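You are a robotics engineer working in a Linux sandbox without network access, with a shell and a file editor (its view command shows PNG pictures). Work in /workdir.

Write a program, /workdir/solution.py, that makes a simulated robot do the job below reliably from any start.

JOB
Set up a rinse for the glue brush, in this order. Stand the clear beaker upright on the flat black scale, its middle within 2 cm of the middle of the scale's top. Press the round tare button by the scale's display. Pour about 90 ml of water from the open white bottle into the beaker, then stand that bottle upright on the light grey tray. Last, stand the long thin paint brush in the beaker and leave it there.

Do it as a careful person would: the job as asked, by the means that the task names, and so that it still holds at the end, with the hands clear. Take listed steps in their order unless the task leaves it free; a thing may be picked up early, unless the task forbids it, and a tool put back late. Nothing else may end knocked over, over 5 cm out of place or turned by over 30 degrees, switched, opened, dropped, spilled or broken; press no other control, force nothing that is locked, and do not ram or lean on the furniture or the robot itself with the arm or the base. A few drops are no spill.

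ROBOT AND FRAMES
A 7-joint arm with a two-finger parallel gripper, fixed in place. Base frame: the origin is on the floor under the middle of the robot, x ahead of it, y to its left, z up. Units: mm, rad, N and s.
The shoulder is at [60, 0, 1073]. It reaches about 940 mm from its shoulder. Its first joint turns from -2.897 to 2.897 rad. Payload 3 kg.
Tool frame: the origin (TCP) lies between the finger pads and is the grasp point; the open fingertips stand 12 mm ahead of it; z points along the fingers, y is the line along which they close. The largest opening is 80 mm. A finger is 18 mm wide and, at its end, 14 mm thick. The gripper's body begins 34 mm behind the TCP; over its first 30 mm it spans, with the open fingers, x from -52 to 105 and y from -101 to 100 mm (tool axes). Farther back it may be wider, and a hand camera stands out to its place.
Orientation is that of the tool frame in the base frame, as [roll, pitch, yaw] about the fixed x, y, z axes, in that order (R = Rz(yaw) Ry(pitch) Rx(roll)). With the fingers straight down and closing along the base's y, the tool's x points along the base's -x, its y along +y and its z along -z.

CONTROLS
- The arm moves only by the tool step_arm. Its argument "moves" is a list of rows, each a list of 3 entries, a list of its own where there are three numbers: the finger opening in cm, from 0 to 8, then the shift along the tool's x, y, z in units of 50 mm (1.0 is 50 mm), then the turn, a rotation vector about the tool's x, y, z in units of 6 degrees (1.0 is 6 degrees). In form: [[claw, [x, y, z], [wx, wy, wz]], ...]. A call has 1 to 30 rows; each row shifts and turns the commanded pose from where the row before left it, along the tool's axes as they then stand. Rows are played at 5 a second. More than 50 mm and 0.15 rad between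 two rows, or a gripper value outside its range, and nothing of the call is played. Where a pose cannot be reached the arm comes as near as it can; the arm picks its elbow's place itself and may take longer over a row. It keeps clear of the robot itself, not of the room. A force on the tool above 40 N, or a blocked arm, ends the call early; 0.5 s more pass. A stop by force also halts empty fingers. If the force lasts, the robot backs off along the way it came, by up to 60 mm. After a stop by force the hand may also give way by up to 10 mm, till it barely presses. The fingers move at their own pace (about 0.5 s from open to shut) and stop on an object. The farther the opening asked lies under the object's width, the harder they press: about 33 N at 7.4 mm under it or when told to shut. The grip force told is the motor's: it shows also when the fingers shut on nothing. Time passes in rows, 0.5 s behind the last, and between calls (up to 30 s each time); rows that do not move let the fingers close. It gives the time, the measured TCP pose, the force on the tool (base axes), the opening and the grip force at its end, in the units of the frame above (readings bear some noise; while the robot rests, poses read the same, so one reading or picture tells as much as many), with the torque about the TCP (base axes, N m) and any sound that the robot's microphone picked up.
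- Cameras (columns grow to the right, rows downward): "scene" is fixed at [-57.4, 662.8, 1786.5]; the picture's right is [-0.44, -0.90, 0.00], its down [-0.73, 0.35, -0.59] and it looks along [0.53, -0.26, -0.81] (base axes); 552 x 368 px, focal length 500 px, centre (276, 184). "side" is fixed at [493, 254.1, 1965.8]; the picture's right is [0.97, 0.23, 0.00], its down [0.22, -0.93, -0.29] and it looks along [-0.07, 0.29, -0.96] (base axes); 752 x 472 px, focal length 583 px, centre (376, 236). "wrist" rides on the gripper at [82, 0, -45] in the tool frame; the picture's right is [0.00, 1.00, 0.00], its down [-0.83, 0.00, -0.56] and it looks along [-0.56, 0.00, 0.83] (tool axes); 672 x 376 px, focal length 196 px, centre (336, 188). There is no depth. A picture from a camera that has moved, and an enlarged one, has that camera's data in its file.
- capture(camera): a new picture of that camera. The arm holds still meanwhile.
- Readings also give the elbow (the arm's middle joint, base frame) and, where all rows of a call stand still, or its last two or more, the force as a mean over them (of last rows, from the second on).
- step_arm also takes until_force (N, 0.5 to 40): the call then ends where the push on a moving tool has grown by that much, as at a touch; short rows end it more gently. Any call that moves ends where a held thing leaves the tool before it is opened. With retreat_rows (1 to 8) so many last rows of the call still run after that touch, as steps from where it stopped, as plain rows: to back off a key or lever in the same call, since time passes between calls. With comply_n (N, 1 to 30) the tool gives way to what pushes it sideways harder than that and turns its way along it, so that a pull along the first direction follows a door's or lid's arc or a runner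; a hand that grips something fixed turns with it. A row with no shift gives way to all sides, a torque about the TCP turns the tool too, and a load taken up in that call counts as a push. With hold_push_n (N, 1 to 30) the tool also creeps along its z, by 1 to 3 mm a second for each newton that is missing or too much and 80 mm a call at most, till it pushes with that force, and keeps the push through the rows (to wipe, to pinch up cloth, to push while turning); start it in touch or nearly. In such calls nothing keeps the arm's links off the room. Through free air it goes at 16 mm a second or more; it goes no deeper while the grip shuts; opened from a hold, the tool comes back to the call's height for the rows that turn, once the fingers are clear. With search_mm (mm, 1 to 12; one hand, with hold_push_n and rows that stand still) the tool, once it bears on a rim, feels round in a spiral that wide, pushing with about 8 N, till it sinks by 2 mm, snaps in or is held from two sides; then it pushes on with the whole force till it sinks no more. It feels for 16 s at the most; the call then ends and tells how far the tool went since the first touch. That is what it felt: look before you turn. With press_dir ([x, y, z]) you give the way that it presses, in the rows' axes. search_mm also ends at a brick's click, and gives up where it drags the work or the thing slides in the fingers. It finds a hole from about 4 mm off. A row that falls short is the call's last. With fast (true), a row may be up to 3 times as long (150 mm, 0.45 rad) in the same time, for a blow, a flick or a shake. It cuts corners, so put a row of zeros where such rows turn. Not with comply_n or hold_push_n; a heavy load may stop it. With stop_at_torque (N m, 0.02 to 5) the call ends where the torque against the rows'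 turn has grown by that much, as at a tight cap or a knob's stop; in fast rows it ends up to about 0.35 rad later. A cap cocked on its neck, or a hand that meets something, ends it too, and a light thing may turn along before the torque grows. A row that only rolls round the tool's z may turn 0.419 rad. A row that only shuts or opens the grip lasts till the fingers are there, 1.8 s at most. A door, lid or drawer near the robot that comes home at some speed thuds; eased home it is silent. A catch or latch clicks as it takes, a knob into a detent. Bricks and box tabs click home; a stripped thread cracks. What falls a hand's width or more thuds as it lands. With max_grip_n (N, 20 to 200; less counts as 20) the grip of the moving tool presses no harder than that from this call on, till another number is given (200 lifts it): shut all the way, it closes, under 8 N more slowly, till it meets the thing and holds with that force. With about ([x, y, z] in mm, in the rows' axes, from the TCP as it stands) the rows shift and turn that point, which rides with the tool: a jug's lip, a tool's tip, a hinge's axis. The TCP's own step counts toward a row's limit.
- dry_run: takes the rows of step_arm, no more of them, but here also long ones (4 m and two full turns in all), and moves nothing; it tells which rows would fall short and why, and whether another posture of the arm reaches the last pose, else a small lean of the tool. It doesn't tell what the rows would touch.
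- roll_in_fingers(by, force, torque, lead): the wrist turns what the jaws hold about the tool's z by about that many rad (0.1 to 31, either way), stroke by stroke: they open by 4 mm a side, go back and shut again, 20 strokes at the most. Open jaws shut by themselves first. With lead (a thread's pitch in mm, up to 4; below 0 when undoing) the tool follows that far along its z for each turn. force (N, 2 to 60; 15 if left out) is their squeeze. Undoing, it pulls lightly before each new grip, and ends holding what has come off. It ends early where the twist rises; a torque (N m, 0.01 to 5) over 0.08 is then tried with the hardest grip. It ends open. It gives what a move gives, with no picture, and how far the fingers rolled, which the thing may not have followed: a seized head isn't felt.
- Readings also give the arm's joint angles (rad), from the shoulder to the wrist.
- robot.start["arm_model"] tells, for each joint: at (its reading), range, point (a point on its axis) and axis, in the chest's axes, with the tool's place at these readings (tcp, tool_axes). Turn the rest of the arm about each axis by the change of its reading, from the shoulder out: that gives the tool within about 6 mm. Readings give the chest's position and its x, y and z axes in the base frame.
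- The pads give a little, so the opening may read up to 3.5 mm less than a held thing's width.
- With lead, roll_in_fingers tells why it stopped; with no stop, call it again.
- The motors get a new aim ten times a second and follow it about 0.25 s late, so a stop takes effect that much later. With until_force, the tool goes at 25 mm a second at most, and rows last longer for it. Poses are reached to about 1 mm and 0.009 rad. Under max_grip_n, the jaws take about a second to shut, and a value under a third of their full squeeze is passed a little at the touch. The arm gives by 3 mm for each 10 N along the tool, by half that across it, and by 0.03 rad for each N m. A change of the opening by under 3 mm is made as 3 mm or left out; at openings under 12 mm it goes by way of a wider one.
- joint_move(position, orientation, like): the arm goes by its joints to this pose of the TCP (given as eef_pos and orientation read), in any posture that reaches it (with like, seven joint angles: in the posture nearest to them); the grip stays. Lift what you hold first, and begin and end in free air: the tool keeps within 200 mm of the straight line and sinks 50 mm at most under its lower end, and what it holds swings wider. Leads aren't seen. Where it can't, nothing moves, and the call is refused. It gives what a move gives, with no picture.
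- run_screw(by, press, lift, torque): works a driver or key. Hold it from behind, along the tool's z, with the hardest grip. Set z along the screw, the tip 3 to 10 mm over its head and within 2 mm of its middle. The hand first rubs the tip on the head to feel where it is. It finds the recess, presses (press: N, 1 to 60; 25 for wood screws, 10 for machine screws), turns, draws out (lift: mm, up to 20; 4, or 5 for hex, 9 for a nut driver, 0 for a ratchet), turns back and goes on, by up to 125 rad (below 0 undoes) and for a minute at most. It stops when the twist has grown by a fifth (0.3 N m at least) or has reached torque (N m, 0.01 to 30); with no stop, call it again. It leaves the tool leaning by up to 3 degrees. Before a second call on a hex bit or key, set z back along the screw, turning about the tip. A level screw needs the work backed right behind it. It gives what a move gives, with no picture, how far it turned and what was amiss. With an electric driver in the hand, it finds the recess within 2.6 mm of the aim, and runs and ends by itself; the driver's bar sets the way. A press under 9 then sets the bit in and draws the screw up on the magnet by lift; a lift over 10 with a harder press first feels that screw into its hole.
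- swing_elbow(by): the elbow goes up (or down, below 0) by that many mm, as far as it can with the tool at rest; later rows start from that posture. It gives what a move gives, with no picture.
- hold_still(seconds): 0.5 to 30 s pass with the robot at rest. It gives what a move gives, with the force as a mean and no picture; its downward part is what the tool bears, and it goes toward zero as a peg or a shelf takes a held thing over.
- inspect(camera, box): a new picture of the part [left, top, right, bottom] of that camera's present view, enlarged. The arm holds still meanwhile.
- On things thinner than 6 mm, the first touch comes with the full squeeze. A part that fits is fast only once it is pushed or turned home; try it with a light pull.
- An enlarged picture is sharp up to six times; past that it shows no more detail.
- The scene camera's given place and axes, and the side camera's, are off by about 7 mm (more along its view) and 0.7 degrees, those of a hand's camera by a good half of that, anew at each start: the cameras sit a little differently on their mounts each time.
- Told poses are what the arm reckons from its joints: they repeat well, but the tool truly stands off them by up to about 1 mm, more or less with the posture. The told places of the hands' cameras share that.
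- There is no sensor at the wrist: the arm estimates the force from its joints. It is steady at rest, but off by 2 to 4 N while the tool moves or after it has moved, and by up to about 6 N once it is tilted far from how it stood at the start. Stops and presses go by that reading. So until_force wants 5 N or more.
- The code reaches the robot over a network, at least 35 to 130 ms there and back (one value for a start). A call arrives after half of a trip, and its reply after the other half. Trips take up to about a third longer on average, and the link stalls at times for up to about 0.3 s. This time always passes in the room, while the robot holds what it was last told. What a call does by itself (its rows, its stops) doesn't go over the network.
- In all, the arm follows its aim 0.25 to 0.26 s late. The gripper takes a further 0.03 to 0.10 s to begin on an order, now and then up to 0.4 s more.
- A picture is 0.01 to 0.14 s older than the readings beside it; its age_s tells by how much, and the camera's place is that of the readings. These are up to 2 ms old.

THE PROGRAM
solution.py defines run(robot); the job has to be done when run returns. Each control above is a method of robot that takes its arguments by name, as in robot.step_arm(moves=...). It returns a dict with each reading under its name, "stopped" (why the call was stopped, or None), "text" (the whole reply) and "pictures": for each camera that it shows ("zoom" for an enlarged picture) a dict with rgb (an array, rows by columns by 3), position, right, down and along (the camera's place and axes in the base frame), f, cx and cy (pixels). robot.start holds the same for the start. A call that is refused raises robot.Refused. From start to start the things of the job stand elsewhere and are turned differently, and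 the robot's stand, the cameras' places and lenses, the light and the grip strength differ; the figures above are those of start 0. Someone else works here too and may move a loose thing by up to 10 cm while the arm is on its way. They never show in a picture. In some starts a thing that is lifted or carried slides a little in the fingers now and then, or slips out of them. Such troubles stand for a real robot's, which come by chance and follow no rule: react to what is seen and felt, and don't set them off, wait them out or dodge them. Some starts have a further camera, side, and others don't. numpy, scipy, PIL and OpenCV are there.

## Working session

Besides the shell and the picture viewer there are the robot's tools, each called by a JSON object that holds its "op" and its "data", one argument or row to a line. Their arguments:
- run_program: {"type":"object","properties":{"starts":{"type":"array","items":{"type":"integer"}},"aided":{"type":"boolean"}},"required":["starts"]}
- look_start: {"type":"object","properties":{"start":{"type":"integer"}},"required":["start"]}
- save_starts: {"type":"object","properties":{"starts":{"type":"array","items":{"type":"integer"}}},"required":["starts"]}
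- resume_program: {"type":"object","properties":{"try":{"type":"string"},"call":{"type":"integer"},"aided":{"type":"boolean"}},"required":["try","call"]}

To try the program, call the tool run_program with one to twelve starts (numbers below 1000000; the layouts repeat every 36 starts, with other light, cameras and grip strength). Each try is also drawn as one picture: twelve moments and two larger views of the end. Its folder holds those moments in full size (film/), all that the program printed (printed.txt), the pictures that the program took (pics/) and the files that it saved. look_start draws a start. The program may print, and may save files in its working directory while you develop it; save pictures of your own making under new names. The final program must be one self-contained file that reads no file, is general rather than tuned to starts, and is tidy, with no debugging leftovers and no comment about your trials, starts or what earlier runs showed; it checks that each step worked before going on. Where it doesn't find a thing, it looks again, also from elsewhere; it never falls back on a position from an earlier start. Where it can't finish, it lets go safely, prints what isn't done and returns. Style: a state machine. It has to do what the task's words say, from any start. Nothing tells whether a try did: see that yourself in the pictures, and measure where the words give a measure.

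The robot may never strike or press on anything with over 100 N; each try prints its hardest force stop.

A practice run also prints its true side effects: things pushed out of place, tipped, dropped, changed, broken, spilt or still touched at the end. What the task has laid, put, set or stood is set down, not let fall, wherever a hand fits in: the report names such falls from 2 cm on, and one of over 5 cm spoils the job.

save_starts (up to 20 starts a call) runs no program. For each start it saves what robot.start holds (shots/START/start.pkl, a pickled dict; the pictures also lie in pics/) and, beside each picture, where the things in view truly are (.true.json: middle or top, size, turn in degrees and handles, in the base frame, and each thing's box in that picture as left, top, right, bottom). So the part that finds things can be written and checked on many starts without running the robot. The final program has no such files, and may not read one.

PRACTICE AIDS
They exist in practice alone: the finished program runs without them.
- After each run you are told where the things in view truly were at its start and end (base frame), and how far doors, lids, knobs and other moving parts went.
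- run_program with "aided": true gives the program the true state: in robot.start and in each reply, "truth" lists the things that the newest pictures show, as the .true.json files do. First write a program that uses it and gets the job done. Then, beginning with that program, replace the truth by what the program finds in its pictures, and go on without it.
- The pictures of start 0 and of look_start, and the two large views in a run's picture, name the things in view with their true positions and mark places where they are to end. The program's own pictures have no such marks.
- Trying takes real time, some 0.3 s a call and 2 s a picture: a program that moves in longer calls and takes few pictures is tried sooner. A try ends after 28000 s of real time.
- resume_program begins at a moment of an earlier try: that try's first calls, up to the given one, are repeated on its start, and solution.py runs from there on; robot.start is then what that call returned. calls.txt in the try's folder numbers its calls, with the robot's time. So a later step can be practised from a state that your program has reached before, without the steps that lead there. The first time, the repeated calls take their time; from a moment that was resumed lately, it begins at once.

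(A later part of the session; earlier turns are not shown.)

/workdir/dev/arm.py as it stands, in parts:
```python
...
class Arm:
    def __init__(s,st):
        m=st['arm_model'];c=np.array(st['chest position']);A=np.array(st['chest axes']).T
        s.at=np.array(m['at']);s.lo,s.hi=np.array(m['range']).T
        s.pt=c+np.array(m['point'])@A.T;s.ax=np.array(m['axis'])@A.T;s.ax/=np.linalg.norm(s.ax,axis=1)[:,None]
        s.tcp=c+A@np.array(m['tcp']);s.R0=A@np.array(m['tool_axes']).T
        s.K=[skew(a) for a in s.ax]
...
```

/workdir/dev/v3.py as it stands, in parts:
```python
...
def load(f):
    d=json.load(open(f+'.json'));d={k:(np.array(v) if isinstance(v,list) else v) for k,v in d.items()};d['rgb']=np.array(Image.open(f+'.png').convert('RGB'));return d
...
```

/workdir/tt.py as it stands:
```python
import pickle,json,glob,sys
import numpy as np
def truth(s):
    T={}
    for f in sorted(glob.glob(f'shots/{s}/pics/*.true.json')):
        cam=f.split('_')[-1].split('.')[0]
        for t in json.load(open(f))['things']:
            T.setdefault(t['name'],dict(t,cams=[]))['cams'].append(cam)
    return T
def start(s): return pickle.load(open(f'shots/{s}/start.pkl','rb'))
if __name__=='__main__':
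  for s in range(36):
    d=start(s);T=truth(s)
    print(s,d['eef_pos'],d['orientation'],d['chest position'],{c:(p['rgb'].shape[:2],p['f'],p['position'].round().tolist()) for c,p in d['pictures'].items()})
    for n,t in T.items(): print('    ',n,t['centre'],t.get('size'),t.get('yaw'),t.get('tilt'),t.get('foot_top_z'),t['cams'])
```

```bash
cd /workdir; mkdir -p src; cat > src/a_head.py <<'E'
"""Set up a rinse for the glue brush.

A state machine stands the beaker on the scale, tares it, pours 90 ml from the
bottle by the scale's display, stands the bottle on the tray and leans the brush
in the beaker.  Things are found by matching their outlines in the hand camera's
pictures; every motion is first played through on a model of the arm and bench.

Units are mm, rad, N and g.  Poses are 4 x 4 matrices in the base frame, often in
batches.  A thing's frame lies in the middle of its foot, with z up.
"""
from dataclasses import dataclass, field

import cv2
import numpy as np
from scipy import fft
from scipy.optimize import least_squares
from scipy.spatial.transform import Rotation

deg = np.radians
X, Y, Z = np.eye(3)

BENCH_Z = 900.0
WANTED_GRAMS = 90.0
OPEN, SHUT = 80.0, 0.0


class Trouble(Exception):
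    """A step didn't work out."""


# ------------------------------------------------------------------ geometry

def shift(offset):
    """Poses that only shift."""
    offset = np.asarray(offset, float)
    pose = np.zeros(offset.shape[:-1] + (4, 4)) + np.eye(4)
    pose[..., :3, 3] = offset
    return pose


def spin(vector):
    """Poses that only turn, by these rotation vectors."""
    vector = np.asarray(vector, float)
    pose = shift(np.zeros(vector.shape))
    matrices = Rotation.from_rotvec(vector.reshape(-1, 3)).as_matrix()
    pose[..., :3, :3] = matrices.reshape(vector.shape + (3,))
    return pose


def turn(axis, angle):
    return spin(np.multiply.outer(angle, axis))


def slide(axis, length):
    return shift(np.multiply.outer(length, axis))


def place_of(pose):
    return pose[..., :3, 3]


def yaw_of(pose):
    return np.arctan2(pose[..., 1, 0], pose[..., 0, 0])


def apply(pose, points):
    """Points (M x 3) of the pose's own frame, in the frame that it is given in."""
    return np.asarray(points, float) @ np.swapaxes(pose[..., :3, :3], -1, -2) + pose[..., None, :3, 3]


def rotation_between(start, end):
    """The rotation vector, in start's axes, that leads to end."""
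    relative = np.swapaxes(start[..., :3, :3], -1, -2) @ end[..., :3, :3]
    return Rotation.from_matrix(relative.reshape(-1, 3, 3)).as_rotvec().reshape(relative.shape[:-1])


def between(start, end, mm, rad):
    """Poses on the straight way from start to end, in steps no longer than given."""
    way, vector = place_of(end) - place_of(start), rotation_between(start, end)
    count = int(np.ceil(max(1.0, length(way).max() / mm, length(vector).max() / rad)))
    return [shift(way * k / count) @ start @ spin(vector * k / count) for k in range(1, count + 1)]


def length(vectors):
    return np.linalg.norm(vectors, axis=-1)


def unit(vectors):
    return vectors / np.maximum(length(vectors), 1e-9)[..., None]


def grid(*ranges):
    """All combinations of the values, as one flat array for each range."""
    return [axis.ravel() for axis in np.meshgrid(*ranges, indexing="ij")]


def hand_axes(heading, tilt):
    """The tool with its camera on the side of heading, and its fingers tilted that way from straight down."""
    return turn(Z, heading) @ turn(Y, -np.asarray(tilt)) @ turn(X, np.pi)

E
cat > src/b_things.py <<'E'

# ------------------------------------------------------- what the things are like

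BEAKER_HEIGHT, BEAKER_RADIUS = 75.0, 27.5
BOTTLE_HEIGHT, NECK_RADIUS = 148.0, 12.0
BRUSH_HALF, BRUSH_AXIS = 112.5, 5.0
SCALE_TOP, TRAY_FLOOR = 18.0, 4.0
TARE_BUTTON = np.array([55.0, -86.0, 21.0])
DISPLAY_MIDDLE, DISPLAY_HALF = np.array([0.0, -86.0, 18.3]), np.array([30.0, 12.0])

# Upright prisms to keep clear of: x, y, half length, half width, rounding, top.
# The bench's frame lies under the stop button of its control panel.
SOLIDS = {
    "beaker": [(0, 0, 0, 0, 30, 75)],
    "bottle": [(0, 0, 0, 0, 30, 115), (0, 0, 0, 0, 17, 148)],
    "scale": [(0, 0, 67, 92, 18, 19)],
    "tray": [(0, 0, 64, 39, 4, 11)],
    "brush": [(0, 0, 108, 0, 5, 10)],
    "bench": [(-100, 50, 156, 86, 0, 46), (-100, 30, 135, 32, 14, 60), (0, 0, 0, 0, 19, 71),
              (210, 209, 101, 92, 0, 111), (210, 172, 45, 0, 18, 125), (210, 98, 36, 14, 8, 50),
              (-40, 265, 140, 55, 0, 115), (546, -218, 0, 0, 17, 17),
              (150, 600, 600, 260, 0, 260), (-700, 350, 410, 330, 0, 330)],
}

# Balls that stand for a thing while it is held: x, y, z, radius.
FOOT_RING = [(np.cos(a), np.sin(a)) for a in deg(np.arange(0, 360, 45))]
BALLS = {
    "beaker": np.array([(22 * c, 22 * s, z, 7) for c, s in FOOT_RING for z in (7, 68)] + [(0, 0, 37, 29)]),
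    "bottle": np.array([(23 * c, 23 * s, 7, 7) for c, s in FOOT_RING]
                       + [(0, 0, z, 30) for z in (30, 50, 70, 85, 97)]
                       + [(0, 0, 114, 20), (0, 0, 130, 15.5), (0, 0, 141, 13.5)]),
    "brush": np.array([(x, 0, BRUSH_AXIS, 5) for x in np.linspace(-108, 108, 13)]),
}

HAND_BALLS = np.array(
    [(0, y, z, 21) for y in np.linspace(-80, 80, 7) for z in (-55, -92)]
    + [(x, y, -40, 6) for x in (-14, 14) for y in np.linspace(-94, 94, 9)]
    + [(-40, y, z, 14) for y in (-6, 6) for z in (-55, -70)]
    + [(90, 0, -68, 25), (55, 0, -86, 10), (0, 0, -138, 47), (-50, -50, -130, 27), (0, 85, -115, 20)])


def finger_balls(opening):
    return np.array([(x, side * (opening / 2 + y), z, radius) for side in (-1, 1)
                     for x, y, z, radius in ((-3, 7, 5, 7.5), (3, 7, 5, 7.5), (0, 9, -8, 9), (0, 17, -24, 11))])


def moved_balls(pose, balls):
    centres = apply(pose, balls[:, :3])
    return np.concatenate([centres, np.broadcast_to(balls[:, 3:], centres.shape[:-1] + (1,))], -1)


def gap_to_solids(balls, poses):
    """The least distance from each set of balls (N x M x 4) to the solids of the named things."""
    balls = balls.astype(np.float32)
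    gap = np.full(len(balls), 500.0)
    for name, pose in poses.items():
        local = apply(np.linalg.inv(pose), balls[..., :3]).astype(np.float32)
        for x, y, half_x, half_y, rounding, top in SOLIDS[name]:
            aside = np.hypot(np.maximum(abs(local[..., 0] - x) - half_x, 0),
                             np.maximum(abs(local[..., 1] - y) - half_y, 0)) - rounding
            distance = np.hypot(np.maximum(aside, 0), np.maximum(local[..., 2] - top, 0))
            gap = np.minimum(gap, (distance - balls[..., 3]).min(1))
    return gap

E
cat > src/c_plan.py <<'E'

# ---------------------------------------------------------------- planning

class Arm:
    """The arm's kinematics, for batches of postures."""

    def __init__(self, start):
        model = start["arm_model"]
        chest = shift(start["chest position"])
        chest[:3, :3] = np.transpose(start["chest axes"])
        self.at = np.array(model["at"])
        self.low, self.high = np.transpose(model["range"])
        self.points = apply(chest, model["point"])
        self.axes = unit(np.array(model["axis"]) @ chest[:3, :3].T)
        self.crosses = [np.cross(np.eye(3), axis) for axis in self.axes]
        self.tool = shift(model["tcp"])
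        self.tool[:3, :3] = Rotation.from_matrix(np.transpose(model["tool_axes"])).as_matrix()
        self.tool = chest @ self.tool
        self.shoulder = self.points[0]

    def forward(self, joints):
        """The tool's poses, and a point and the axis of each joint."""
        frame = shift(np.zeros((len(joints), 3)))
        points, axes = [], []
        for point, axis, cross, angle in zip(self.points, self.axes, self.crosses, (joints - self.at).T):
            points.append(frame[:, :3, :3] @ point + place_of(frame))
            axes.append(frame[:, :3, :3] @ axis)
            angle = angle[:, None, None]
            frame[:, :3, :3] = frame[:, :3, :3] @ (np.eye(3) + np.sin(angle) * cross
                                                   + (1 - np.cos(angle)) * (cross @ cross))
            frame[:, :3, 3] = points[-1] - frame[:, :3, :3] @ point
        return frame @ self.tool, np.stack(points, 1), np.stack(axes, 1)

    def approach(self, joints, goals, rounds):
        """Steps to the goals by the least joint motion, as the arm itself does; also tells the miss."""
        for _ in range(rounds):
            tool, points, axes = self.forward(joints)
            miss = np.concatenate([(place_of(goals) - place_of(tool)) / 300,
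                                   (tool[:, :3, :3] @ rotation_between(tool, goals)[..., None])[..., 0]], 1)
            effect = np.concatenate([np.cross(axes, place_of(tool)[:, None] - points) / 300, axes], 2)
            normal = np.swapaxes(effect, 1, 2) @ effect + 4e-4 * np.eye(6)
            step = (effect @ np.linalg.solve(normal, miss[..., None]))[..., 0]
            step /= np.maximum(abs(step).max(1, keepdims=True) / 0.5, 1)
            joints = np.clip(joints + step, self.low, self.high)
        return joints, length(miss)

    def postures(self, goals, near):
        """Elbow-up postures that reach the goals, with the number of the goal that each reaches."""
        swing, forearm, wrist = grid((-0.7, 0.0, 0.7), (-1.6, 0.0, 1.6), (-2.6, 0.6))
        seeds = np.stack([swing, 0.3 + 0 * swing, -swing, 1.8 + 0 * swing, forearm, 1 + 0 * swing, wrist], 1)
        which = np.repeat(np.arange(len(goals)), len(seeds) + 1)
        joints = np.tile(np.vstack([seeds, near]), (len(goals), 1))
        offset = place_of(goals)[which] - self.shoulder
        fresh = np.arange(len(joints)) % (len(seeds) + 1) < len(seeds)
        joints[fresh, 0] += np.arctan2(offset[fresh, 1], offset[fresh, 0])
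        joints, miss = self.approach(joints, goals[which], 22)
        elbow = self.forward(joints)[1][:, 3]
        good = (miss < 2e-3) & (elbow[:, 2] > self.shoulder[2] + 60) & (self.room(joints) > 0.1)
        _, first = np.unique(np.c_[which, np.round(joints[:, 4:] / 0.5)][good], axis=0, return_index=True)
        return joints[good][first], which[good][first]

    def room(self, joints):
        """How far the tightest joint is from the end of its range."""
        return np.minimum(joints - self.low, self.high - joints).min(-1)

    def balls(self, joints):
        """The tool's poses, and balls that stand for the forearm, the wrist and the hand."""
        tool, points, axes = self.forward(joints)
        elbow, wrist, across, out = points[:, 3], points[:, 5], axes[:, 5], tool[:, :3, 2]
        head = place_of(tool) - 207 * out
        centres = [elbow, wrist - 240 * axes[:, 4], wrist - 140 * axes[:, 4] + 70 * across,
                   wrist + 60 * across, wrist, (wrist + head) / 2, head + 10 * out, head - 38 * out]
        radii = np.broadcast_to([[70], [65], [45], [62], [58], [50], [50], [50]], (len(joints), 8, 1))
        links = np.concatenate([np.stack(centres, 1), radii], 2)
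        return tool, np.concatenate([links, moved_balls(tool, HAND_BALLS)], 1)


@dataclass
class Load:
    """What the hand's tip is like on a leg of a route."""
    opening: float = OPEN
    held: np.ndarray = field(default_factory=lambda: np.zeros((0, 4)))
    target: str = ""        # the thing that is handled: no obstacle at all
    touches: tuple = ()     # what the fingers and the held thing may touch

    def touching(self, *names):
        return Load(self.opening, self.held, self.target, names)


class Planner:
    """Knows the arm and the places of all things, and tells how near a posture comes to them."""

    def __init__(self, arm, places):
        self.arm, self.places = arm, places

    def gap(self, joints, load):
        tool, body = self.arm.balls(joints)
        tip = moved_balls(tool, np.vstack([finger_balls(load.opening), load.held]))
        others = {name: pose for name, pose in self.places.items() if name != load.target}
        gaps = [gap_to_solids(body, others), (body[..., 2] - body[..., 3]).min(1) - BENCH_Z,
                gap_to_solids(tip, {name: pose for name, pose in others.items() if name not in load.touches})]
        if "top" not in load.touches:
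            gaps.append((tip[..., 2] - tip[..., 3]).min(1) - BENCH_Z)
        outer = np.concatenate([body[:, 3:], tip], 1)
        gaps.append((length(outer[..., :2] - self.arm.shoulder[:2]) - outer[..., 3]).min(1) - 130)
        return np.min(gaps, 0)

    def from_here(self, joints, pose):
        """The one route that is where the arm is."""
        return Routes(self, joints[None], joints[None], pose[None, None], np.full(1, 500.0), np.zeros(1))

    def from_anywhere(self, goals, joints):
        """Routes that begin at the goals in any posture, with the number of each one's goal."""
        postures, which = self.arm.postures(goals, joints)
        cost = 0.4 * abs(postures - joints).max(1) + 0.1 * abs(postures - joints).sum(1)
        return Routes(self, postures, postures, goals[which, None], np.full(len(which), 500.0), cost), which


@dataclass
class Routes:
    """A batch of motions through their waypoints, played on the model, with what each one costs."""
    planner: Planner
    first: np.ndarray       # the joints at the first waypoint
    joints: np.ndarray      # and at the last
    poses: np.ndarray
    gap: np.ndarray         # the least clearance on the way
    effort: np.ndarray

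    def __len__(self):
        return len(self.joints)

    def __getitem__(self, which):
        return Routes(self.planner, self.first[which], self.joints[which], self.poses[which],
                      self.gap[which], self.effort[which])

    @property
    def cost(self):
        tightness = 60 / np.maximum(self.gap, 1) + 0.02 * np.maximum(40 - self.gap, 0)
        return np.where(self.gap > 2, self.effort + tightness, np.inf)

    def best(self, count=1):
        order = np.argsort(self.cost)[:count]
        order = order[np.isfinite(self.cost[order])]
        if not len(order):
            raise Trouble("no clear way was found")
        return self[order]

    def fork(self, count):
        """Each route count times, with the number of each copy."""
        routes, copies = grid(np.arange(len(self)), np.arange(count))
        return self[routes], copies

    def charged(self, effort):
        return Routes(self.planner, self.first, self.joints, self.poses, self.gap, self.effort + effort)

    def to(self, goals, load):
        """The routes, led on straight to the goals."""
        if not len(self):
            raise Trouble("the place is out of reach")
        arm = self.planner.arm
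        goals = np.broadcast_to(goals, self.poses[:, -1].shape)
        joints, gap, effort = self.joints, self.gap, self.effort
        steps = between(self.poses[:, -1], goals, 35, 0.2)
        for pose in steps:
            reached, miss = arm.approach(joints, pose, 3)
            stride, room = abs(reached - joints).max(1), arm.room(reached)
            effort = effort + 0.25 * stride + 8 * np.maximum(0.35 - room, 0) ** 2 / len(steps)
            effort = np.where((miss > 0.01) | (stride > 0.45) | (room < 0.05), np.inf, effort)
            joints = reached
            gap = np.minimum(gap, self.planner.gap(joints, load))
        effort = effort + 3 * np.maximum(0.9 - joints[:, 3], 0)
        return Routes(self.planner, self.first, joints, np.concatenate([self.poses, goals[:, None]], 1), gap, effort)

E
cat > dev/t3.py <<'E'
import sys;sys.path.insert(0,'dev');sys.path.insert(0,'.')
exec(''.join(open('src/'+f).read() for f in ['a_head.py','b_things.py','c_plan.py']))
np.set_printoptions(precision=0,suppress=True,linewidth=200)
# visibility window of the display from the wrist camera while pouring
cam=np.eye(4);cam[:3,:3]=np.array([[0,1,0],[-.826,0,-.563],[-.563,0,.826]]).T;cam[:3,3]=[86,0,-52]
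def pour_pose(heading,roll,tilt):
    axes=turn(Z,heading)@turn(Y,tilt)
    h=np.interp(tilt,deg([0,30,50,65,80]),[173,105,58,30,18])
    lip=apply(turn(Z,heading),[(-8,0,18+75+h)])[...,0,:]
    return shift(lip)@axes@shift([-NECK_RADIUS,0,-BOTTLE_HEIGHT])@turn(Z,roll)
corners=DISPLAY_MIDDLE+np.array([(a,b,0) for a in (-1,0,1) for b in (-1,1)])*np.r_[DISPLAY_HALF,0]
for phi,h in [(15,72),(22,80),(30,86)]:
    G=shift([0,0,h])@hand_axes(0,deg(90-phi))@slide(Z,-5)
    print('phi',phi,'rows: roll; cols: heading rel. to display dir',np.arange(0,360,15))
    for roll in range(-90,91,15):
        hd=deg(np.arange(0,360,15)-90);m=[];gp=[]
        for th in (70,82,95):
            Bp=pour_pose(hd,deg(roll),deg(th));T=Bp@G;C=T@cam
            loc=apply(np.linalg.inv(C),corners);u=loc[...,:2]/np.maximum(loc[...,2:],1)
            fov=np.minimum(np.degrees(np.arctan(1.7)-np.arctan(abs(u[...,0]))),np.degrees(np.arctan(.95)-np.arctan(abs(u[...,1])))).min(1)
            balls=np.concatenate([moved_balls(Bp,BALLS['bottle']),moved_balls(T,finger_balls(58)),moved_balls(T,HAND_BALLS[:32]),np.tile(moved_balls(shift([0,0,18]),BALLS['beaker']),(len(hd),1,1))],1)
            ray=corners-place_of(C)[:,None];d=balls[...,:3]-place_of(C)[:,None]
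            ang=np.arccos(np.clip(unit(ray)@np.swapaxes(unit(d),1,2),-1,1))-np.arcsin(np.minimum(balls[...,3]/length(d),1))[:,None]
            ang=np.where(length(d)[:,None]-balls[:,None,:,3]<length(ray)[...,None],ang,9)
            m.append(np.minimum(fov,np.degrees(ang.min((1,2)))))
            hb=moved_balls(T,HAND_BALLS);gp.append(gap_to_solids(hb,{'scale':np.eye(4),'beaker':shift([0,0,18])}))
        m=np.min(m,0);gp=np.min(gp,0)
        print(f'{roll:4d}',' '.join(f'{v:3.0f}' if v>0 else '  .' for v in m),' gap',gp.min().round())
E
python3 dev/t3.py
```

```text
phi 15 rows: roll; cols: heading rel. to display dir [  0  15  30  45  60  75  90 105 120 135 150 165 180 195 210 225 240 255 270 285 300 315 330 345]
 -90   .   .   .   .   .   .   .   .   .   .   .   .   .   .   .   .   .   .   .   .   .   .   .   .  gap -6.0
 -75   .   .   .   .   .   .   .   .   .   .   .   .   .   .   .   .   .   .   .   .   .   .   .   .  gap 5.0
 -60   .   .   .   .   .   .   .   .   .   .   .   .   .   .   .   .   .   .   .   .   .   .   .   .  gap 24.0
 -45   .   .   .   .   .   .   .   .   .   .   .   .   .   .   2   .   .   .   .   .   .   .   .   .  gap 37.0
 -30   .   .   .   .   .   .   .   .   .   .   .   .   .   .   .   4   .   .   .   .   .   .   .   .  gap 43.0
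 -15   .   .   .   .   .   .   .   .   .   .   .   .   .   .   .   1   3   .   .   .   .   .   .   .  gap 48.0
   0   .   .   .   .   .   .   .   .   .   .   .   .   .   .   .   .   .   .   .   .   .   .   .   .  gap 49.0
  15   .   .   .   .   .   .   .   .   3   1   .   .   .   .   .   .   .   .   .   .   .   .   .   .  gap 48.0
  30   .   .   .   .   .   .   .   .   .   4   .   .   .   .   .   .   .   .   .   .   .   .   .   .  gap 43.0
  45   .   .   .   .   .   .   .   .   .   .   2   .   .   .   .   .   .   .   .   .   .   .   .   .  gap 37.0
  60   .   .   .   .   .   .   .   .   .   .   .   .   .   .   .   .   .   .   .   .   .   .   .   .  gap 24.0
  75   .   .   .   .   .   .   .   .   .   .   .   .   .   .   .   .   .   .   .   .   .   .   .   .  gap 5.0
  90   .   .   .   .   .   .   .   .   .   .   .   .   .   .   .   .   .   .   .   .   .   .   .   .  gap -7.0
phi 22 rows: roll; cols: heading rel. to display dir [  0  15  30  45  60  75  90 105 120 135 150 165 180 195 210 225 240 255 270 285 300 315 330 345]
 -90   .   .   .   .   .   .   .   .   .   .   .   .   .   .   .   .   .   .   .   .   .   .   .   .  gap -5.0
 -75   .   .   .   .   .   .   .   .   .   .   .   .   .   .   .   .   .   .   .   .   .   .   .   .  gap 9.0
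 -60   .   .   .   .   .   .   .   .   .   .   .   .   .   .   .   .   .   .   .   .   .   .   .   .  gap 22.0
 -45   .   .   .   .   .   .   .   .   .   .   .   .   .   .   .   .   .   .   .   .   .   .   .   .  gap 27.0
 -30   .   .   .   .   .   .   .   .   .   .   .   .   .   .   .   .   .   .   .   .   .   .   .   .  gap 32.0
 -15   .   .   .   .   .   .   .   .   .   .   .   .   .   .   .   .   .   .   .   .   .   .   .   .  gap 35.0
   0   .   .   .   .   .   .   .   .   .   .   .   .   .   .   .   .   .   .   .   .   .   .   .   .  gap 36.0
  15   .   .   .   .   .   .   .   .   .   .   .   .   .   .   .   .   .   .   .   .   .   .   .   .  gap 35.0
  30   .   .   .   .   .   .   .   .   .   .   .   .   .   .   .   .   .   .   .   .   .   .   .   .  gap 32.0
  45   .   .   .   .   .   .   .   .   .   .   .   .   .   .   .   .   .   .   .   .   .   .   .   .  gap 27.0
  60   .   .   .   .   .   .   .   .   .   .   .   .   .   .   .   .   .   .   .   .   .   .   .   .  gap 22.0
  75   .   .   .   .   .   .   .   .   .   .   .   .   .   .   .   .   .   .   .   .   .   .   .   .  gap 9.0
  90   .   .   .   .   .   .   .   .   .   .   .   .   .   .   .   .   .   .   .   .   .   .   .   .  gap -5.0
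phi 30 rows: roll; cols: heading rel. to display dir [  0  15  30  45  60  75  90 105 120 135 150 165 180 195 210 225 240 255 270 285 300 315 330 345]
 -90   .   .   .   .   .   .   .   .   .   .   .   .   .   .   .   .   .   .   .   .   .   .   .   .  gap -4.0
 -75   .   .   .   .   .   .   .   .   .   .   .   .   .   .   .   .   .   .   .   .   .   .   .   .  gap 11.0
 -60   .   .   .   .   .   .   .   .   .   .   .   .   .   .   .   .   .   .   .   .   .   .   .   .  gap 14.0
 -45   .   .   .   .   .   .   .   .   .   .   .   .   .   .   .   .   .   .   .   .   .   .   .   .  gap 17.0
 -30   .   .   .   .   .   .   .   .   .   .   .   .   .   .   .   .   .   .   .   .   .   .   .   .  gap 20.0
 -15   .   .   .   .   .   .   .   .   .   .   .   .   .   .   .   .   .   .   .   .   .   .   .   .  gap 21.0
   0   .   .   .   .   .   .   .   .   .   .   .   .   .   .   .   .   .   .   .   .   .   .   .   .  gap 22.0
  15   .   .   .   .   .   .   .   .   .   .   .   .   .   .   .   .   .   .   .   .   .   .   .   .  gap 21.0
  30   .   .   .   .   .   .   .   .   .   .   .   .   .   .   .   .   .   .   .   .   .   .   .   .  gap 20.0
  45   .   .   .   .   .   .   .   .   .   .   .   .   .   .   .   .   .   .   .   .   .   .   .   .  gap 17.0
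  60   .   .   .   .   .   .   .   .   .   .   .   .   .   .   .   .   .   .   .   .   .   .   .   .  gap 14.0
  75   .   .   .   .   .   .   .   .   .   .   .   .   .   .   .   .   .   .   .   .   .   .   .   .  gap 11.0
  90   .   .   .   .   .   .   .   .   .   .   .   .   .   .   .   .   .   .   .   .   .   .   .   .  gap -4.0
```

```bash
cd /workdir; sed -i 's/for phi,h in .*/for phi,h in [(26,84),(32,88)]:/; s/hand_axes(0,deg(90-phi))/hand_axes(np.pi,deg(phi-90))/; s/range(-90,91,15)/range(-60,61,15)/' dev/t3.py; cat >> dev/t3.py <<'E'
    hb=moved_balls(G,HAND_BALLS)[None];print('to bottle',gap_to_solids(hb,{'bottle':np.eye(4)}),'table',(hb[...,2]-hb[...,3]).min())
    prof=np.array([(0,30),(98,30),(108,27),(128,13.5),(129,15.5),(133,15.5),(134,12.5),(148,12.5)],float)
    zz=np.arange(0,148.5,.5);rr=np.interp(zz,*prof.T)
    for nm,pt in dict(palm0=(0,-34),palm=(-17,-34),palm2=(-20,-38),box=(-29,-44),box2=(-52,-44)).items():
        w=apply(G,[(pt[0],0,pt[1])])[0];print(nm,w,np.hypot(abs(w[0])-rr,w[2]-zz).min().round(1))
E
python3 dev/t3.py
```

```text
phi 26 rows: roll; cols: heading rel. to display dir [  0  15  30  45  60  75  90 105 120 135 150 165 180 195 210 225 240 255 270 285 300 315 330 345]
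 -60   .   .   .   .   .   .   .   .   .   .   .   .   .   6   1   .   .   .   .   .   .   .   .   .  gap 27.0
 -45   .   .   .   .   .   .   .   .   .   .   .   .   .   .   6   6   0   .   .   .   .   .   .   .  gap 37.0
 -30   .   .   .   .   .   .   .   .   .   .   .   .   .   .   .   5   1   .   .   .   .   .   .   .  gap 44.0
 -15   .   .   .   .   .   .   .   .   .   .   .   .   .   .   .   .   0   .   .   .   .   .   .   .  gap 49.0
   0   .   .   .   .   .   .   .   .   .   .   .   .   .   .   .   .   .   .   .   .   .   .   .   .  gap 52.0
  15   .   .   .   .   .   .   .   .   0   .   .   .   .   .   .   .   .   .   .   .   .   .   .   .  gap 49.0
  30   .   .   .   .   .   .   .   .   1   5   .   .   .   .   .   .   .   .   .   .   .   .   .   .  gap 44.0
  45   .   .   .   .   .   .   .   .   0   6   6   .   .   .   .   .   .   .   .   .   .   .   .   .  gap 37.0
  60   .   .   .   .   .   .   .   .   .   .   1   6   .   .   .   .   .   .   .   .   .   .   .   .  gap 27.0
to bottle [-1.] table 10.109629548677638
palm0 [-35.  -0. 101.] 5.7
palm [-28.  -0. 116.] 5.2
palm2 [-30.  -0. 121.] 9.6
box [-31.  -0. 132.] 15.8
box2 [-21.  -0. 152.] 9.7
phi 32 rows: roll; cols: heading rel. to display dir [  0  15  30  45  60  75  90 105 120 135 150 165 180 195 210 225 240 255 270 285 300 315 330 345]
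 -60   .   .   .   .   .   .   .   .   .   .   .   .   .   6   2   .   .   .   .   .   .   .   .   .  gap 21.0
 -45   .   .   .   .   .   .   .   .   .   .   .   .   .   .   6   6   1   .   .   .   .   .   .   .  gap 31.0
 -30   .   .   .   .   .   .   .   .   .   .   .   .   .   .   .   5   1   .   .   .   .   .   .   .  gap 38.0
 -15   .   .   .   .   .   .   .   .   .   .   .   .   .   .   .   .   0   .   .   .   .   .   .   .  gap 42.0
   0   .   .   .   .   .   .   .   .   .   .   .   .   .   .   .   .   .   .   .   .   .   .   .   .  gap 45.0
  15   .   .   .   .   .   .   .   .   0   .   .   .   .   .   .   .   .   .   .   .   .   .   .   .  gap 42.0
  30   .   .   .   .   .   .   .   .   1   5   .   .   .   .   .   .   .   .   .   .   .   .   .   .  gap 38.0
  45   .   .   .   .   .   .   .   .   1   6   6   .   .   .   .   .   .   .   .   .   .   .   .   .  gap 31.0
  60   .   .   .   .   .   .   .   .   .   .   2   6   .   .   .   .   .   .   .   .   .   .   .   .  gap 21.0
to bottle [0.] table 25.359777634945615
palm0 [-33.  -0. 109.] 6.0
palm [-24.  -0. 123.] 6.0
palm2 [-26.  -0. 128.] 10.1
box [-26.  -0. 139.] 12.0
box2 [-14.  -0. 158.] 10.2
```

```bash
cd /workdir; python3 - <<'E'
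s=open('src/c_plan.py').read()
s=s.replace('''        cost = 0.4 * abs(postures - joints).max(1) + 0.1 * abs(postures - joints).sum(1)
        return Routes(self, postures, postures, goals[which, None], np.full(len(which), 500.0), cost), which
''','''        if not len(which):
            raise Trouble("the place is out of reach")
        way = postures - joints
        gap = np.min([self.gap(joints + share * way, Load()) for share in np.linspace(0.2, 1, 5)], 0)
        effort = 0.3 * abs(way).max(1) + 0.08 * abs(way).sum(1)
        return Routes(self, postures, postures, goals[which, None], gap - 15, effort), which
''')
s=s.replace('''        if not len(self):
            raise Trouble("the place is out of reach")
        arm = self''','''        arm = self''')
s+='''
    def through(self, goals, load):
        routes = self
        for goal in goals:
            routes = routes.to(goal, load)
        return routes

    @property
    def last(self):
        return self.poses[:, -1]

'''
open('src/c_plan.py','w').write(s)
E
cat > src/d_hand.py <<'E'

# ------------------------------------------------------------------- moving

class Hand:
    """Moves the tool, and keeps the pose that it was last told to take."""

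    def __init__(self, robot):
        self.robot = robot
        self.reading = robot.start
        self.aim = self.pose
        self.opening = OPEN

    @property
    def pose(self):
        pose = shift(self.reading["eef_pos"])
        pose[:3, :3] = Rotation.from_euler("xyz", self.reading["orientation"]).as_matrix()
        return pose

    @property
    def joints(self):
        return np.array(self.reading["joint angles"])

    @property
    def width(self):
        return self.reading["gripper_width"]

    def play(self, rows, aim, **options):
        """Plays the rows that lead to aim; tells whether the tool got there."""
        self.reading = self.robot.step_arm(moves=rows, **options)
        arrived = (not self.reading["stopped"] and length(place_of(self.pose) - place_of(aim)) < 6
                   and length(rotation_between(self.pose, aim)) < 0.05)
        self.aim = aim if arrived else self.pose
        return arrived

    def run(self, goals, mm, rad, **options):
        """Goes straight from goal to goal; tells whether it got to the last one."""
        poses = [self.aim]
        for goal in goals:
            poses += between(poses[-1], goal, mm, rad)
        rows = [[self.opening / 10, (place_of(np.linalg.inv(a) @ b) / 50).tolist(),
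                 (rotation_between(a, b) / deg(6)).tolist()] for a, b in zip(poses, poses[1:])]
        return all(self.play(rows[i:i + 30], poses[min(i + 30, len(rows))], **options)
                   for i in range(0, len(rows), 30))

    def move(self, *goals, mm=35.0, rad=0.13):
        if not self.run(goals, mm, rad):
            raise Trouble(f"the arm stopped short ({self.reading['stopped']})")

    def feel(self, goal, force, mm=1.5):
        """Creeps towards the goal till it meets something; tells whether it did."""
        return not self.run([goal], mm, 0.05, until_force=force)

    def grip(self, opening):
        self.opening = opening
        self.play([[opening / 10, [0, 0, 0], [0, 0, 0]]] * 2, self.aim)

    def swing_to(self, pose, joints):
        """Goes by the joints to the pose, in that posture."""
        orientation = Rotation.from_matrix(pose[:3, :3]).as_euler("xyz")
        try:
            self.reading = self.robot.joint_move(position=place_of(pose).tolist(),
                                                 orientation=orientation.tolist(), like=joints.tolist())
        except self.robot.Refused as refusal:
            raise Trouble(f"the arm can't swing there ({refusal})")
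        self.aim = self.pose

    def wait(self, seconds):
        self.reading = self.robot.hold_still(seconds=seconds)

E
cat > src/f_ways.py <<'E'

# ---------------------------------------------------------- ways to do each step

TRAVEL_Z = 1210.0
HEADINGS = deg(np.arange(0, 360, 15))
STAND_OFF = 110.0
POUR_TILTS = deg([0, 30, 50, 65, 80, 100])
LIP_HEIGHTS = [173, 105, 58, 30, 18, 18]    # over the beaker's rim, at these tilts
LIP_SHORT = 8.0                             # of the beaker's middle, as the stream arcs forward
BRUSH_LEANS = deg([18, 28])                 # going in, and as it is let go


def raised(poses, mm):
    return slide(Z, mm) @ poses


def backed(poses, mm):
    return poses @ slide(Z, -np.asarray(mm))


def aloft(planner, poses):
    """The poses, brought to where the arm can swing freely."""
    offset = (place_of(poses) - planner.arm.shoulder) * [1, 1, 0]
    high = poses.copy()
    high[..., :3, 3] = planner.arm.shoulder + unit(offset) * np.clip(length(offset), 400, 560)[..., None]
    high[..., 2, 3] = np.maximum(TRAVEL_Z, poses[..., 2, 3])
    return high


def holding(name, grip):
    """The load of a hand that holds the thing; grip is the thing's pose in the tool's frame."""
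    return Load({"beaker": 56.0, "bottle": 58.0, "brush": 8.0}[name], moved_balls(grip, BALLS[name]), name)


def reach_for(planner, joints, name, grasps, load):
    """Routes from aloft, by way of a stand-off, to these grasps; with the number of each one's grasp."""
    near = backed(grasps, STAND_OFF)
    routes, which = planner.from_anywhere(aloft(planner, near), joints)
    return routes.to(near[which], Load(load.opening)).to(grasps[which], load), which


def beaker_grasps(beaker):
    """Grasps round the beaker under its rim, one batch for each tilt of the fingers, with its drawback."""
    for tilt, depth in ((0, 22), (18, 20), (-18, 20), (33, 15), (-33, 15)):
        yield shift(place_of(beaker) + (BEAKER_HEIGHT - depth) * Z) @ hand_axes(HEADINGS, deg(tilt)), abs(tilt) / 60


def bottle_grasps(bottle):
    """Slanting grasps under the shoulder; with the camera low, it sees the display past the bottle."""
    yield backed(shift(place_of(bottle) + 83 * Z) @ hand_axes(HEADINGS, deg(-60)), 5.5), 0.0


def brush_grasps(brush):
    """Grasps across the handle with the fingers slanting towards the bristles."""
    for heading, tilt, drawback in ((0, 25, 0.0), (180, -18, 0.2), (0, 10, 0.3), (180, -5, 0.5), (0, -10, 0.8)):
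        height = 1 + 12 * np.cos(deg(tilt)) + 9 * abs(np.sin(deg(tilt)))
        along = -25 - 8 * np.sin(deg(abs(tilt)))
        yield (brush @ shift([along, 0, height]) @ hand_axes(deg(heading), deg(tilt)))[None], drawback


def stand_on(routes, name, grip, spot, support):
    """Routes that carry the upright thing to the spot, stand it there and draw back."""
    load = holding(name, grip)
    headings, heights = grid(HEADINGS, (45.0, 110.0, 175.0))
    routes, copy = routes.fork(len(headings))
    standing = shift(spot) @ turn(Z, headings[copy]) @ np.linalg.inv(grip)
    above = raised(standing, heights[copy] + BENCH_Z - spot[2])
    level = routes.last.copy()
    level[:, 2, 3] = above[:, 2, 3]
    routes = routes.charged(heights[copy] / 150).to(level, load.touching("top")).to(above, load)
    routes = routes.to(standing, load.touching("top", support))
    return routes.to(backed(standing, STAND_OFF), Load(target=name, touches=(support,)))


def pour_poses(beaker, heading, roll, tilt):
    """The bottle's poses, tilted towards heading with its lip over the beaker, and rolled about its own axis."""
    height = BEAKER_HEIGHT + np.interp(tilt, POUR_TILTS, LIP_HEIGHTS)
    return (shift(place_of(beaker)) @ turn(Z, heading) @ shift([-LIP_SHORT, 0, height]) @ turn(Y, tilt)
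            @ shift([-NECK_RADIUS, 0, -BOTTLE_HEIGHT]) @ turn(Z, roll))


def display_in_sight(scale, beaker, bottles, grip, mount):
    """By how many degrees the hand camera has the whole display clear, with the bottle held in these poses."""
    tools = bottles @ np.linalg.inv(grip)
    corners = apply(scale, DISPLAY_MIDDLE + np.c_[np.transpose(grid((-0.9, 0, 0.9), (-0.9, 0.9))) * DISPLAY_HALF,
                                                  np.zeros(6)])
    local = apply(np.linalg.inv(tools @ mount), corners)
    in_frame = (deg([59, 43]) - np.arctan2(abs(local[..., :2]), local[..., 2:])).min((1, 2))
    balls = np.concatenate([moved_balls(bottles, BALLS["bottle"]),
                            moved_balls(tools, np.vstack([finger_balls(58), HAND_BALLS[:32]])),
                            moved_balls(beaker + 0 * bottles, BALLS["beaker"])], 1)
    eye = place_of(tools @ mount)[:, None]
    apart = np.arccos(np.clip(unit(corners - eye) @ np.swapaxes(unit(balls[..., :3] - eye), 1, 2), -1, 1))
    covers = np.arcsin(np.minimum(balls[..., 3] / length(balls[..., :3] - eye), 1))
    return np.degrees(np.minimum(in_frame, (apart - covers[:, None]).min((1, 2))))


def pour_from(routes, grip, scale, beaker, mount):
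    """Routes that carry the bottle over the beaker and tilt it, with each one's heading and roll."""
    headings, rolls = grid(deg(np.arange(0, 360, 7.5)), deg([-60, -45, -30, 30, 45, 60]))
    sight = np.min([display_in_sight(scale, beaker, pour_poses(beaker, headings, rolls, tilt), grip, mount)
                    for tilt in deg([68, 80, 92])], 0)
    good = np.argsort(-sight)[:16]
    routes, copy = routes.fork(len(good))
    headings, rolls, sight = headings[good][copy], rolls[good][copy], sight[good][copy]
    tools = [pour_poses(beaker, headings, rolls, tilt) @ np.linalg.inv(grip) for tilt in POUR_TILTS]
    level = routes.last.copy()
    level[:, 2, 3] = tools[0][:, 2, 3]
    load = holding("bottle", grip)
    routes = routes.charged(0.4 * np.maximum(7 - sight, 0)).to(level, load.touching("top", "tray")).to(tools[0], load)
    tilted = routes.through(tools[1:], load)
    return Routes(routes.planner, routes.first, routes.joints, routes.poses, tilted.gap, tilted.effort), headings, rolls


def brush_poses(beaker, heading, lean, drawn):
    """The brush's poses across the beaker's middle, bristles down and towards heading, drawn out by so much."""
    floor = 3.5
    middle = (BEAKER_HEIGHT + floor) / 2
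    return (shift(place_of(beaker) + middle * Z) @ turn(Z, heading) @ turn(Y, np.pi / 2 - lean)
            @ shift([(middle - floor - 2) / np.cos(lean) - BRUSH_HALF - drawn, 0, -BRUSH_AXIS]))


def lean_in(routes, grip, beaker):
    """Routes that bring the brush over the beaker, dip it in, lean it on the rim and draw back."""
    load = holding("brush", grip)
    routes, copy = routes.fork(len(HEADINGS))
    tool = np.linalg.inv(grip)
    above = brush_poses(beaker, HEADINGS[copy], BRUSH_LEANS[0], 120) @ tool
    level = routes.last.copy()
    level[:, 2, 3] = 1130
    routes = routes.to(level, load.touching("top", "bench", "tray", "scale")).to(above, load)
    inside = [brush_poses(beaker, HEADINGS[copy], lean, 0) @ tool for lean in BRUSH_LEANS]
    routes = routes.through(inside, load.touching("top", "beaker", "scale"))
    return routes.to(backed(inside[-1], 80), Load(40.0, target="brush"))


def plan_pick(planner, joints, name, grasp_sets, onward):
    """The best route to a grasp of the thing from which the rest of its errand can be done."""
    opening = 40.0 if name == "brush" else OPEN
    load = Load(opening, target=name, touches=("top",))
    found = []
    for grasps, drawback in grasp_sets:
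        try:
            routes = reach_for(planner, joints, name, grasps, load)[0].charged(drawback).best(10)
            upright = planner.places[name] if name == "brush" else shift(place_of(planner.places[name]))
            grip = np.linalg.inv(grasps[0]) @ upright
            found.append(onward(routes, grip).best())
        except Trouble:
            continue
    if not found:
        raise Trouble(f"there is no clear way to take the {name}")
    return min(found, key=lambda route: route.cost[0])

E
cat > dev/t4.py <<'E'
import sys,time;sys.path.insert(0,'dev');sys.path.insert(0,'.')
exec(''.join(open('src/'+f).read() for f in ['a_head.py','b_things.py','c_plan.py','f_ways.py']))
from tt import truth,start
np.set_printoptions(precision=1,suppress=True,linewidth=200)
NM={'beaker':'beaker','scale':'bench scale','bottle':'rinse water bottle','tray':'parts tray','brush':'small paint brush'}
def places(s):
    T=truth(s);P={k:shift([*T[n]['centre'][:2],900])@turn(Z,deg(T[n]['yaw'])) for k,n in NM.items()}
    P['bench']=np.array(BENCH[s]);return P
import pickle,os
def bench(s):
    # bench frame from the red button in the side picture, snapped to the stand's 50 mm grid
    p=start(s)['pictures']['side'];im=p['rgb'].astype(int);m=((im[...,0]>im[...,1]*1.9)&(im[...,0]>im[...,2]*1.7)&(im[...,0]>100)).astype(np.uint8)
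    n,l,st,c=cv2.connectedComponentsWithStats(m);best=None
    yaw=-90 if s==25 else -45;ref=np.array([648,245,900.]) if s==25 else np.array([320,737.5,900])
    for k in np.argsort(-st[1:,4])[:4]+1:
        d=p['along']+p['right']*(c[k,0]-p['cx'])/p['f']+p['down']*(c[k,1]-p['cy'])/p['f'];w=p['position']+d*(970-p['position'][2])/d[2]
        B=shift(ref)@turn(Z,deg(yaw));loc=apply(np.linalg.inv(B),[w])[0]
        if abs(loc[:2]).max()<180: return B@shift([*(np.round(loc[:2]/50)*50),0])
if os.path.exists('dev/bench.pkl'): BENCH=pickle.load(open('dev/bench.pkl','rb'))
else:
    BENCH={s:bench(s) for s in range(36)};print({s:None if b is None else b[:2,3] for s,b in BENCH.items()});pickle.dump(BENCH,open('dev/bench.pkl','wb'))
mount=np.eye(4);mount[:3,:3]=np.array([[0,1,0],[-.826,0,-.563],[-.563,0,.826]]).T;mount[:3,3]=[86,0,-52]
def hd(T): return f"h{np.degrees(np.arctan2(T[0,1],-T[1,1])*-1 if 0 else np.arctan2(T[0,1],-T[1,1])):.0f} t{np.degrees(np.arctan2(T[2,0],-T[2,2])):.0f}"
if __name__=='__main__':
  for s in map(int,sys.argv[1:]) if len(sys.argv)>1 else range(36):
    if BENCH[s] is None: print(s,'no bench');continue
    st=start(s);P=places(s);pl=Planner(Arm(st),P);q=np.array(st['joint angles']);out=[]
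    spot=place_of(P['scale'])+18*Z;tray=place_of(P['tray'])+4*Z
    def bot(r,g):
        r=pour_from(r,g,P['scale'],P['beaker'],mount)[0].best(6)
        return stand_on(r,'bottle',g,tray,'tray')
    for name,gs,on,dest in [('beaker',beaker_grasps,lambda r,g:stand_on(r[:3],'beaker',g,spot,'scale'),spot),('bottle',bottle_grasps,bot,tray),('brush',brush_grasps,lambda r,g:lean_in(r,g,P['beaker']),None)]:
        t=time.time()
        try:
            r=plan_pick(pl,q,name,gs(P[name]),on);out.append(f"{name} c{r.cost[0]:.1f} gap{r.gap[0]:.0f} {hd(r.poses[0,2])}>{hd(r.poses[0,-1])} {time.time()-t:.0f}s");q=r.first[0]
        except Trouble as e: out.append(f'{name} FAIL')
        if dest is not None: P[name]=shift(dest)
    print(s,' | '.join(out),flush=True)
E
timeout 550 python3 dev/t4.py 0 1 2 3 13 25
```

```text
{0: array([320. , 737.5]), 1: array([320. , 666.8]), 2: array([320. , 666.8]), 3: array([320. , 666.8]), 4: array([320. , 666.8]), 5: array([284.6, 702.1]), 6: array([355.4, 702.1]), 7: array([249.3, 666.8]), 8: array([284.6, 631.4]), 9: array([320. , 666.8]), 10: array([355.4, 631.4]), 11: array([284.6, 631.4]), 12: array([390.7, 666.8]), 13: array([390.7, 666.8]), 14: array([284.6, 702.1]), 15: array([284.6, 631.4]), 16: array([320. , 666.8]), 17: array([320. , 666.8]), 18: array([284.6, 631.4]), 19: array([284.6, 631.4]), 20: array([355.4, 631.4]), 21: array([284.6, 702.1]), 22: array([320. , 737.5]), 23: array([390.7, 666.8]), 24: array([284.6, 702.1]), 25: array([648., 245.]), 26: array([355.4, 702.1]), 27: array([320. , 666.8]), 28: array([249.3, 666.8]), 29: array([284.6, 702.1]), 30: array([320. , 666.8]), 31: array([284.6, 702.1]), 32: array([355.4, 631.4]), 33: array([320. , 737.5]), 34: array([355.4, 631.4]), 35: array([284.6, 631.4])}
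0 beaker FAIL | bottle FAIL | brush c3.2 gap35 h147 t25>h150 t-37 2s
1 beaker c3.4 gap42 h165 t-18>h-150 t-18 5s | bottle FAIL | brush c3.6 gap34 h150 t25>h-120 t-37 2s
2 beaker c2.7 gap57 h180 t0>h150 t0 3s | bottle FAIL | brush c3.3 gap35 h-52 t25>h-75 t-37 1s
3 beaker c5.9 gap23 h-15 t18>h-30 t18 2s | bottle FAIL | brush c4.5 gap34 h154 t25>h-75 t-37 1s
13 beaker FAIL | bottle FAIL | brush c4.2 gap24 h-145 t10>h120 t-52 1s
25 beaker c2.4 gap76 h-165 t0>h-120 t0 2s | bottle FAIL | brush c4.1 gap37 h90 t-5>h60 t57 1s
```

```bash
cd /workdir; cat > dev/t5.py <<'E'
exec(open('dev/t4.py').read().split("if __name__")[0])
np.set_printoptions(precision=2,suppress=True,linewidth=200)
s=int(sys.argv[1]);name=sys.argv[2]
st=start(s);P=places(s);pl=Planner(Arm(st),P);q=np.array(st['joint angles'])
spot=place_of(P['scale'])+18*Z
if name=='bottle': P['beaker']=shift(spot)
for grasps,_ in {'bottle':bottle_grasps,'beaker':beaker_grasps}[name](P[name]):
    near=backed(grasps,STAND_OFF);r0,which=pl.from_anywhere(aloft(pl,near),q)
    r1=r0.to(near[which],Load());r2=r1.to(grasps[which],Load(target=name,touches=('top',)))
    print(len(r0),[(np.isfinite(r.effort).sum().item(),(r.gap>2).sum().item(),np.isfinite(r.cost).sum().item()) for r in (r0,r1,r2)])
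    ok=np.isfinite(r2.effort)
    for i in np.where(ok)[0][np.argsort(-r2.gap[ok])][:4]: print('  ',hd(r2.last[i]),r0.gap[i].round(),r1.gap[i].round(),r2.gap[i].round(),r2.effort[i].round(1),r2.joints[i])
    if name=='bottle':
        r=r2.best(10);grip=np.linalg.inv(grasps[0])@shift(place_of(P[name]))
        r,h,ro=pour_from(r,grip,P['scale'],P['beaker'],mount)
        print(len(r),np.isfinite(r.effort).sum(),(r.gap>2).sum(),r.gap.max())
E
python3 dev/t5.py 1 bottle; python3 dev/t5.py 0 beaker;python3 dev/t5.py 13 beaker
```

```text
94 [(94, 54, 54), (56, 52, 38), (52, 44, 29)]
   h-105 t-60 38.0 38.0 17.0 1.2 [ 1.29 -0.25 -1.07  2.6   1.46  0.69 -2.34]
   h165 t-60 33.0 28.0 17.0 1.5 [-0.89 -1.01  1.38  2.74 -0.89 -0.18  1.97]
   h-120 t-60 24.0 24.0 17.0 1.4 [-0.73 -0.35  1.01  2.68  1.95  0.92 -2.3 ]
   h-105 t-60 40.0 40.0 17.0 1.2 [ 1.1  -0.18 -0.89  2.6   1.5   0.76 -2.35]
160 6 10 16.807822423859307
28 [(28, 27, 27), (0, 27, 0), (0, 4, 0)]
59 [(59, 59, 59), (19, 59, 19), (19, 25, 0)]
   h-0 t18 115.0 77.0 -4.0 1.3 [ 1.12  0.94  0.06  0.96 -0.37  1.13 -1.85]
   h-0 t18 117.0 77.0 -4.0 1.5 [ 0.8   1.07  0.75  0.91 -0.98  1.3  -1.68]
   h-0 t18 117.0 77.0 -4.0 1.5 [ 0.83  1.04  0.65  0.92 -0.89  1.27 -1.7 ]
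   h15 t18 112.0 77.0 -4.0 1.3 [ 1.09  0.88  0.07  1.1  -0.35  0.99 -2.1 ]
59 [(59, 59, 59), (30, 59, 30), (30, 5, 0)]
   h180 t-18 115.0 77.0 -4.0 1.0 [ 1.12  0.94  0.06  0.96 -0.37  1.13  1.29]
   h180 t-18 115.0 77.0 -4.0 1.2 [ 0.76  1.11  0.84  0.91 -1.06  1.33  1.47]
   h180 t-18 117.0 77.0 -4.0 1.1 [ 0.83  1.04  0.65  0.92 -0.89  1.27  1.44]
   h-165 t-18 112.0 77.0 -4.0 0.8 [ 1.09  0.88  0.07  1.1  -0.35  0.99  1.04]
64 [(64, 64, 64), (22, 64, 22), (22, 33, 1)]
   h-15 t33 123.0 77.0 8.0 2.7 [ 0.96  1.11  0.63  0.79 -1.15  1.45 -1.39]
   h-0 t33 114.0 77.0 1.0 1.3 [ 0.79  1.01  0.74  1.08 -1.25  1.26 -1.49]
   h-0 t33 111.0 77.0 1.0 1.3 [ 1.51  0.94 -0.53  1.15 -0.15  0.92 -1.84]
   h-0 t33 115.0 77.0 1.0 1.2 [ 0.83  0.98  0.66  1.08 -1.18  1.22 -1.5 ]
71 [(71, 71, 71), (37, 71, 37), (37, 14, 0)]
   h-150 t-33 87.0 70.0 -2.0 0.8 [-1.35 -1.01  2.23  1.41  0.6   0.58  0.38]
   h-150 t-33 103.0 70.0 -2.0 0.8 [ 0.65  0.88  0.69  1.35 -1.19  0.83  1.25]
   h-150 t-33 105.0 70.0 -2.0 0.8 [ 1.09  0.74  0.04  1.4  -0.63  0.59  1.05]
   h-150 t-33 97.0 70.0 -2.0 1.3 [ 1.57  0.84 -0.59  1.44  0.11  0.51  0.65]
31 [(31, 31, 31), (25, 31, 25), (25, 7, 2)]
   h-135 t0 136.0 69.0 9.0 1.4 [-1.82 -1.    2.29  1.11  0.71  1.31 -0.23]
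   h-150 t0 136.0 60.0 9.0 1.0 [ 0.42  0.94  0.7   1.12 -0.58  1.27  0.56]
   h-120 t0 137.0 60.0 -1.0 1.2 [ 0.42  0.94  0.71  1.12 -0.58  1.27  0.04]
   h-120 t0 11.0 11.0 -1.0 1.7 [ 1.46  1.24 -1.3   1.08  1.16  1.5  -0.6 ]
57 [(57, 57, 57), (20, 57, 20), (20, 26, 8)]
   h30 t18 134.0 77.0 11.0 2.0 [ 1.28  0.71 -0.53  1.53  0.34  0.69 -2.98]
   h30 t18 134.0 77.0 11.0 2.2 [ 0.34  0.76  0.66  1.5  -0.75  0.81 -2.4 ]
   h30 t18 134.0 77.0 11.0 2.0 [ 0.83  0.64  0.03  1.54 -0.19  0.67 -2.69]
   h45 t18 135.0 77.0 10.0 2.2 [ 1.35  0.74 -0.64  1.53  0.58  0.72 -3.4 ]
58 [(58, 58, 58), (34, 58, 34), (34, 14, 11)]
   h-150 t-18 134.0 41.0 11.0 1.0 [ 0.34  0.76  0.66  1.5  -0.75  0.81  0.74]
   h-150 t-18 134.0 41.0 11.0 0.9 [ 0.36  0.75  0.63  1.5  -0.72  0.8   0.73]
   h-150 t-18 134.0 41.0 11.0 1.3 [-1.6  -0.88  2.24  1.5   0.75  0.81 -0.04]
   h-150 t-18 134.0 41.0 11.0 0.8 [ 1.28  0.71 -0.53  1.53  0.34  0.7   0.16]
67 [(67, 67, 67), (24, 67, 24), (24, 28, 1)]
   h45 t33 135.0 60.0 4.0 2.5 [ 0.34  0.67  0.54  1.7  -0.85  0.36 -2.51]
   h30 t33 134.0 52.0 -0.0 2.2 [ 0.33  0.68  0.6   1.66 -1.08  0.53 -2.09]
   h45 t33 135.0 60.0 -5.0 2.3 [ 0.46  0.63  0.4   1.72 -0.68  0.31 -2.61]
   h-0 t33 134.0 62.0 -8.0 1.9 [ 0.38  0.76  0.71  1.51 -1.21  0.96 -1.56]
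66 [(66, 66, 66), (36, 56, 26), (36, 11, 1)]
   h-135 t-33 135.0 33.0 4.0 1.3 [ 0.35  0.66  0.54  1.7  -0.84  0.36  0.63]
   h-120 t-33 138.0 56.0 1.0 1.3 [ 1.49  0.75 -0.77  1.66  1.18  0.55 -0.96]
   h-120 t-33 138.0 56.0 1.0 1.2 [ 1.26  0.64 -0.46  1.69  0.9   0.41 -0.85]
   h-120 t-33 138.0 56.0 1.0 1.1 [ 0.92  0.58 -0.07  1.73  0.48  0.29 -0.6 ]
```

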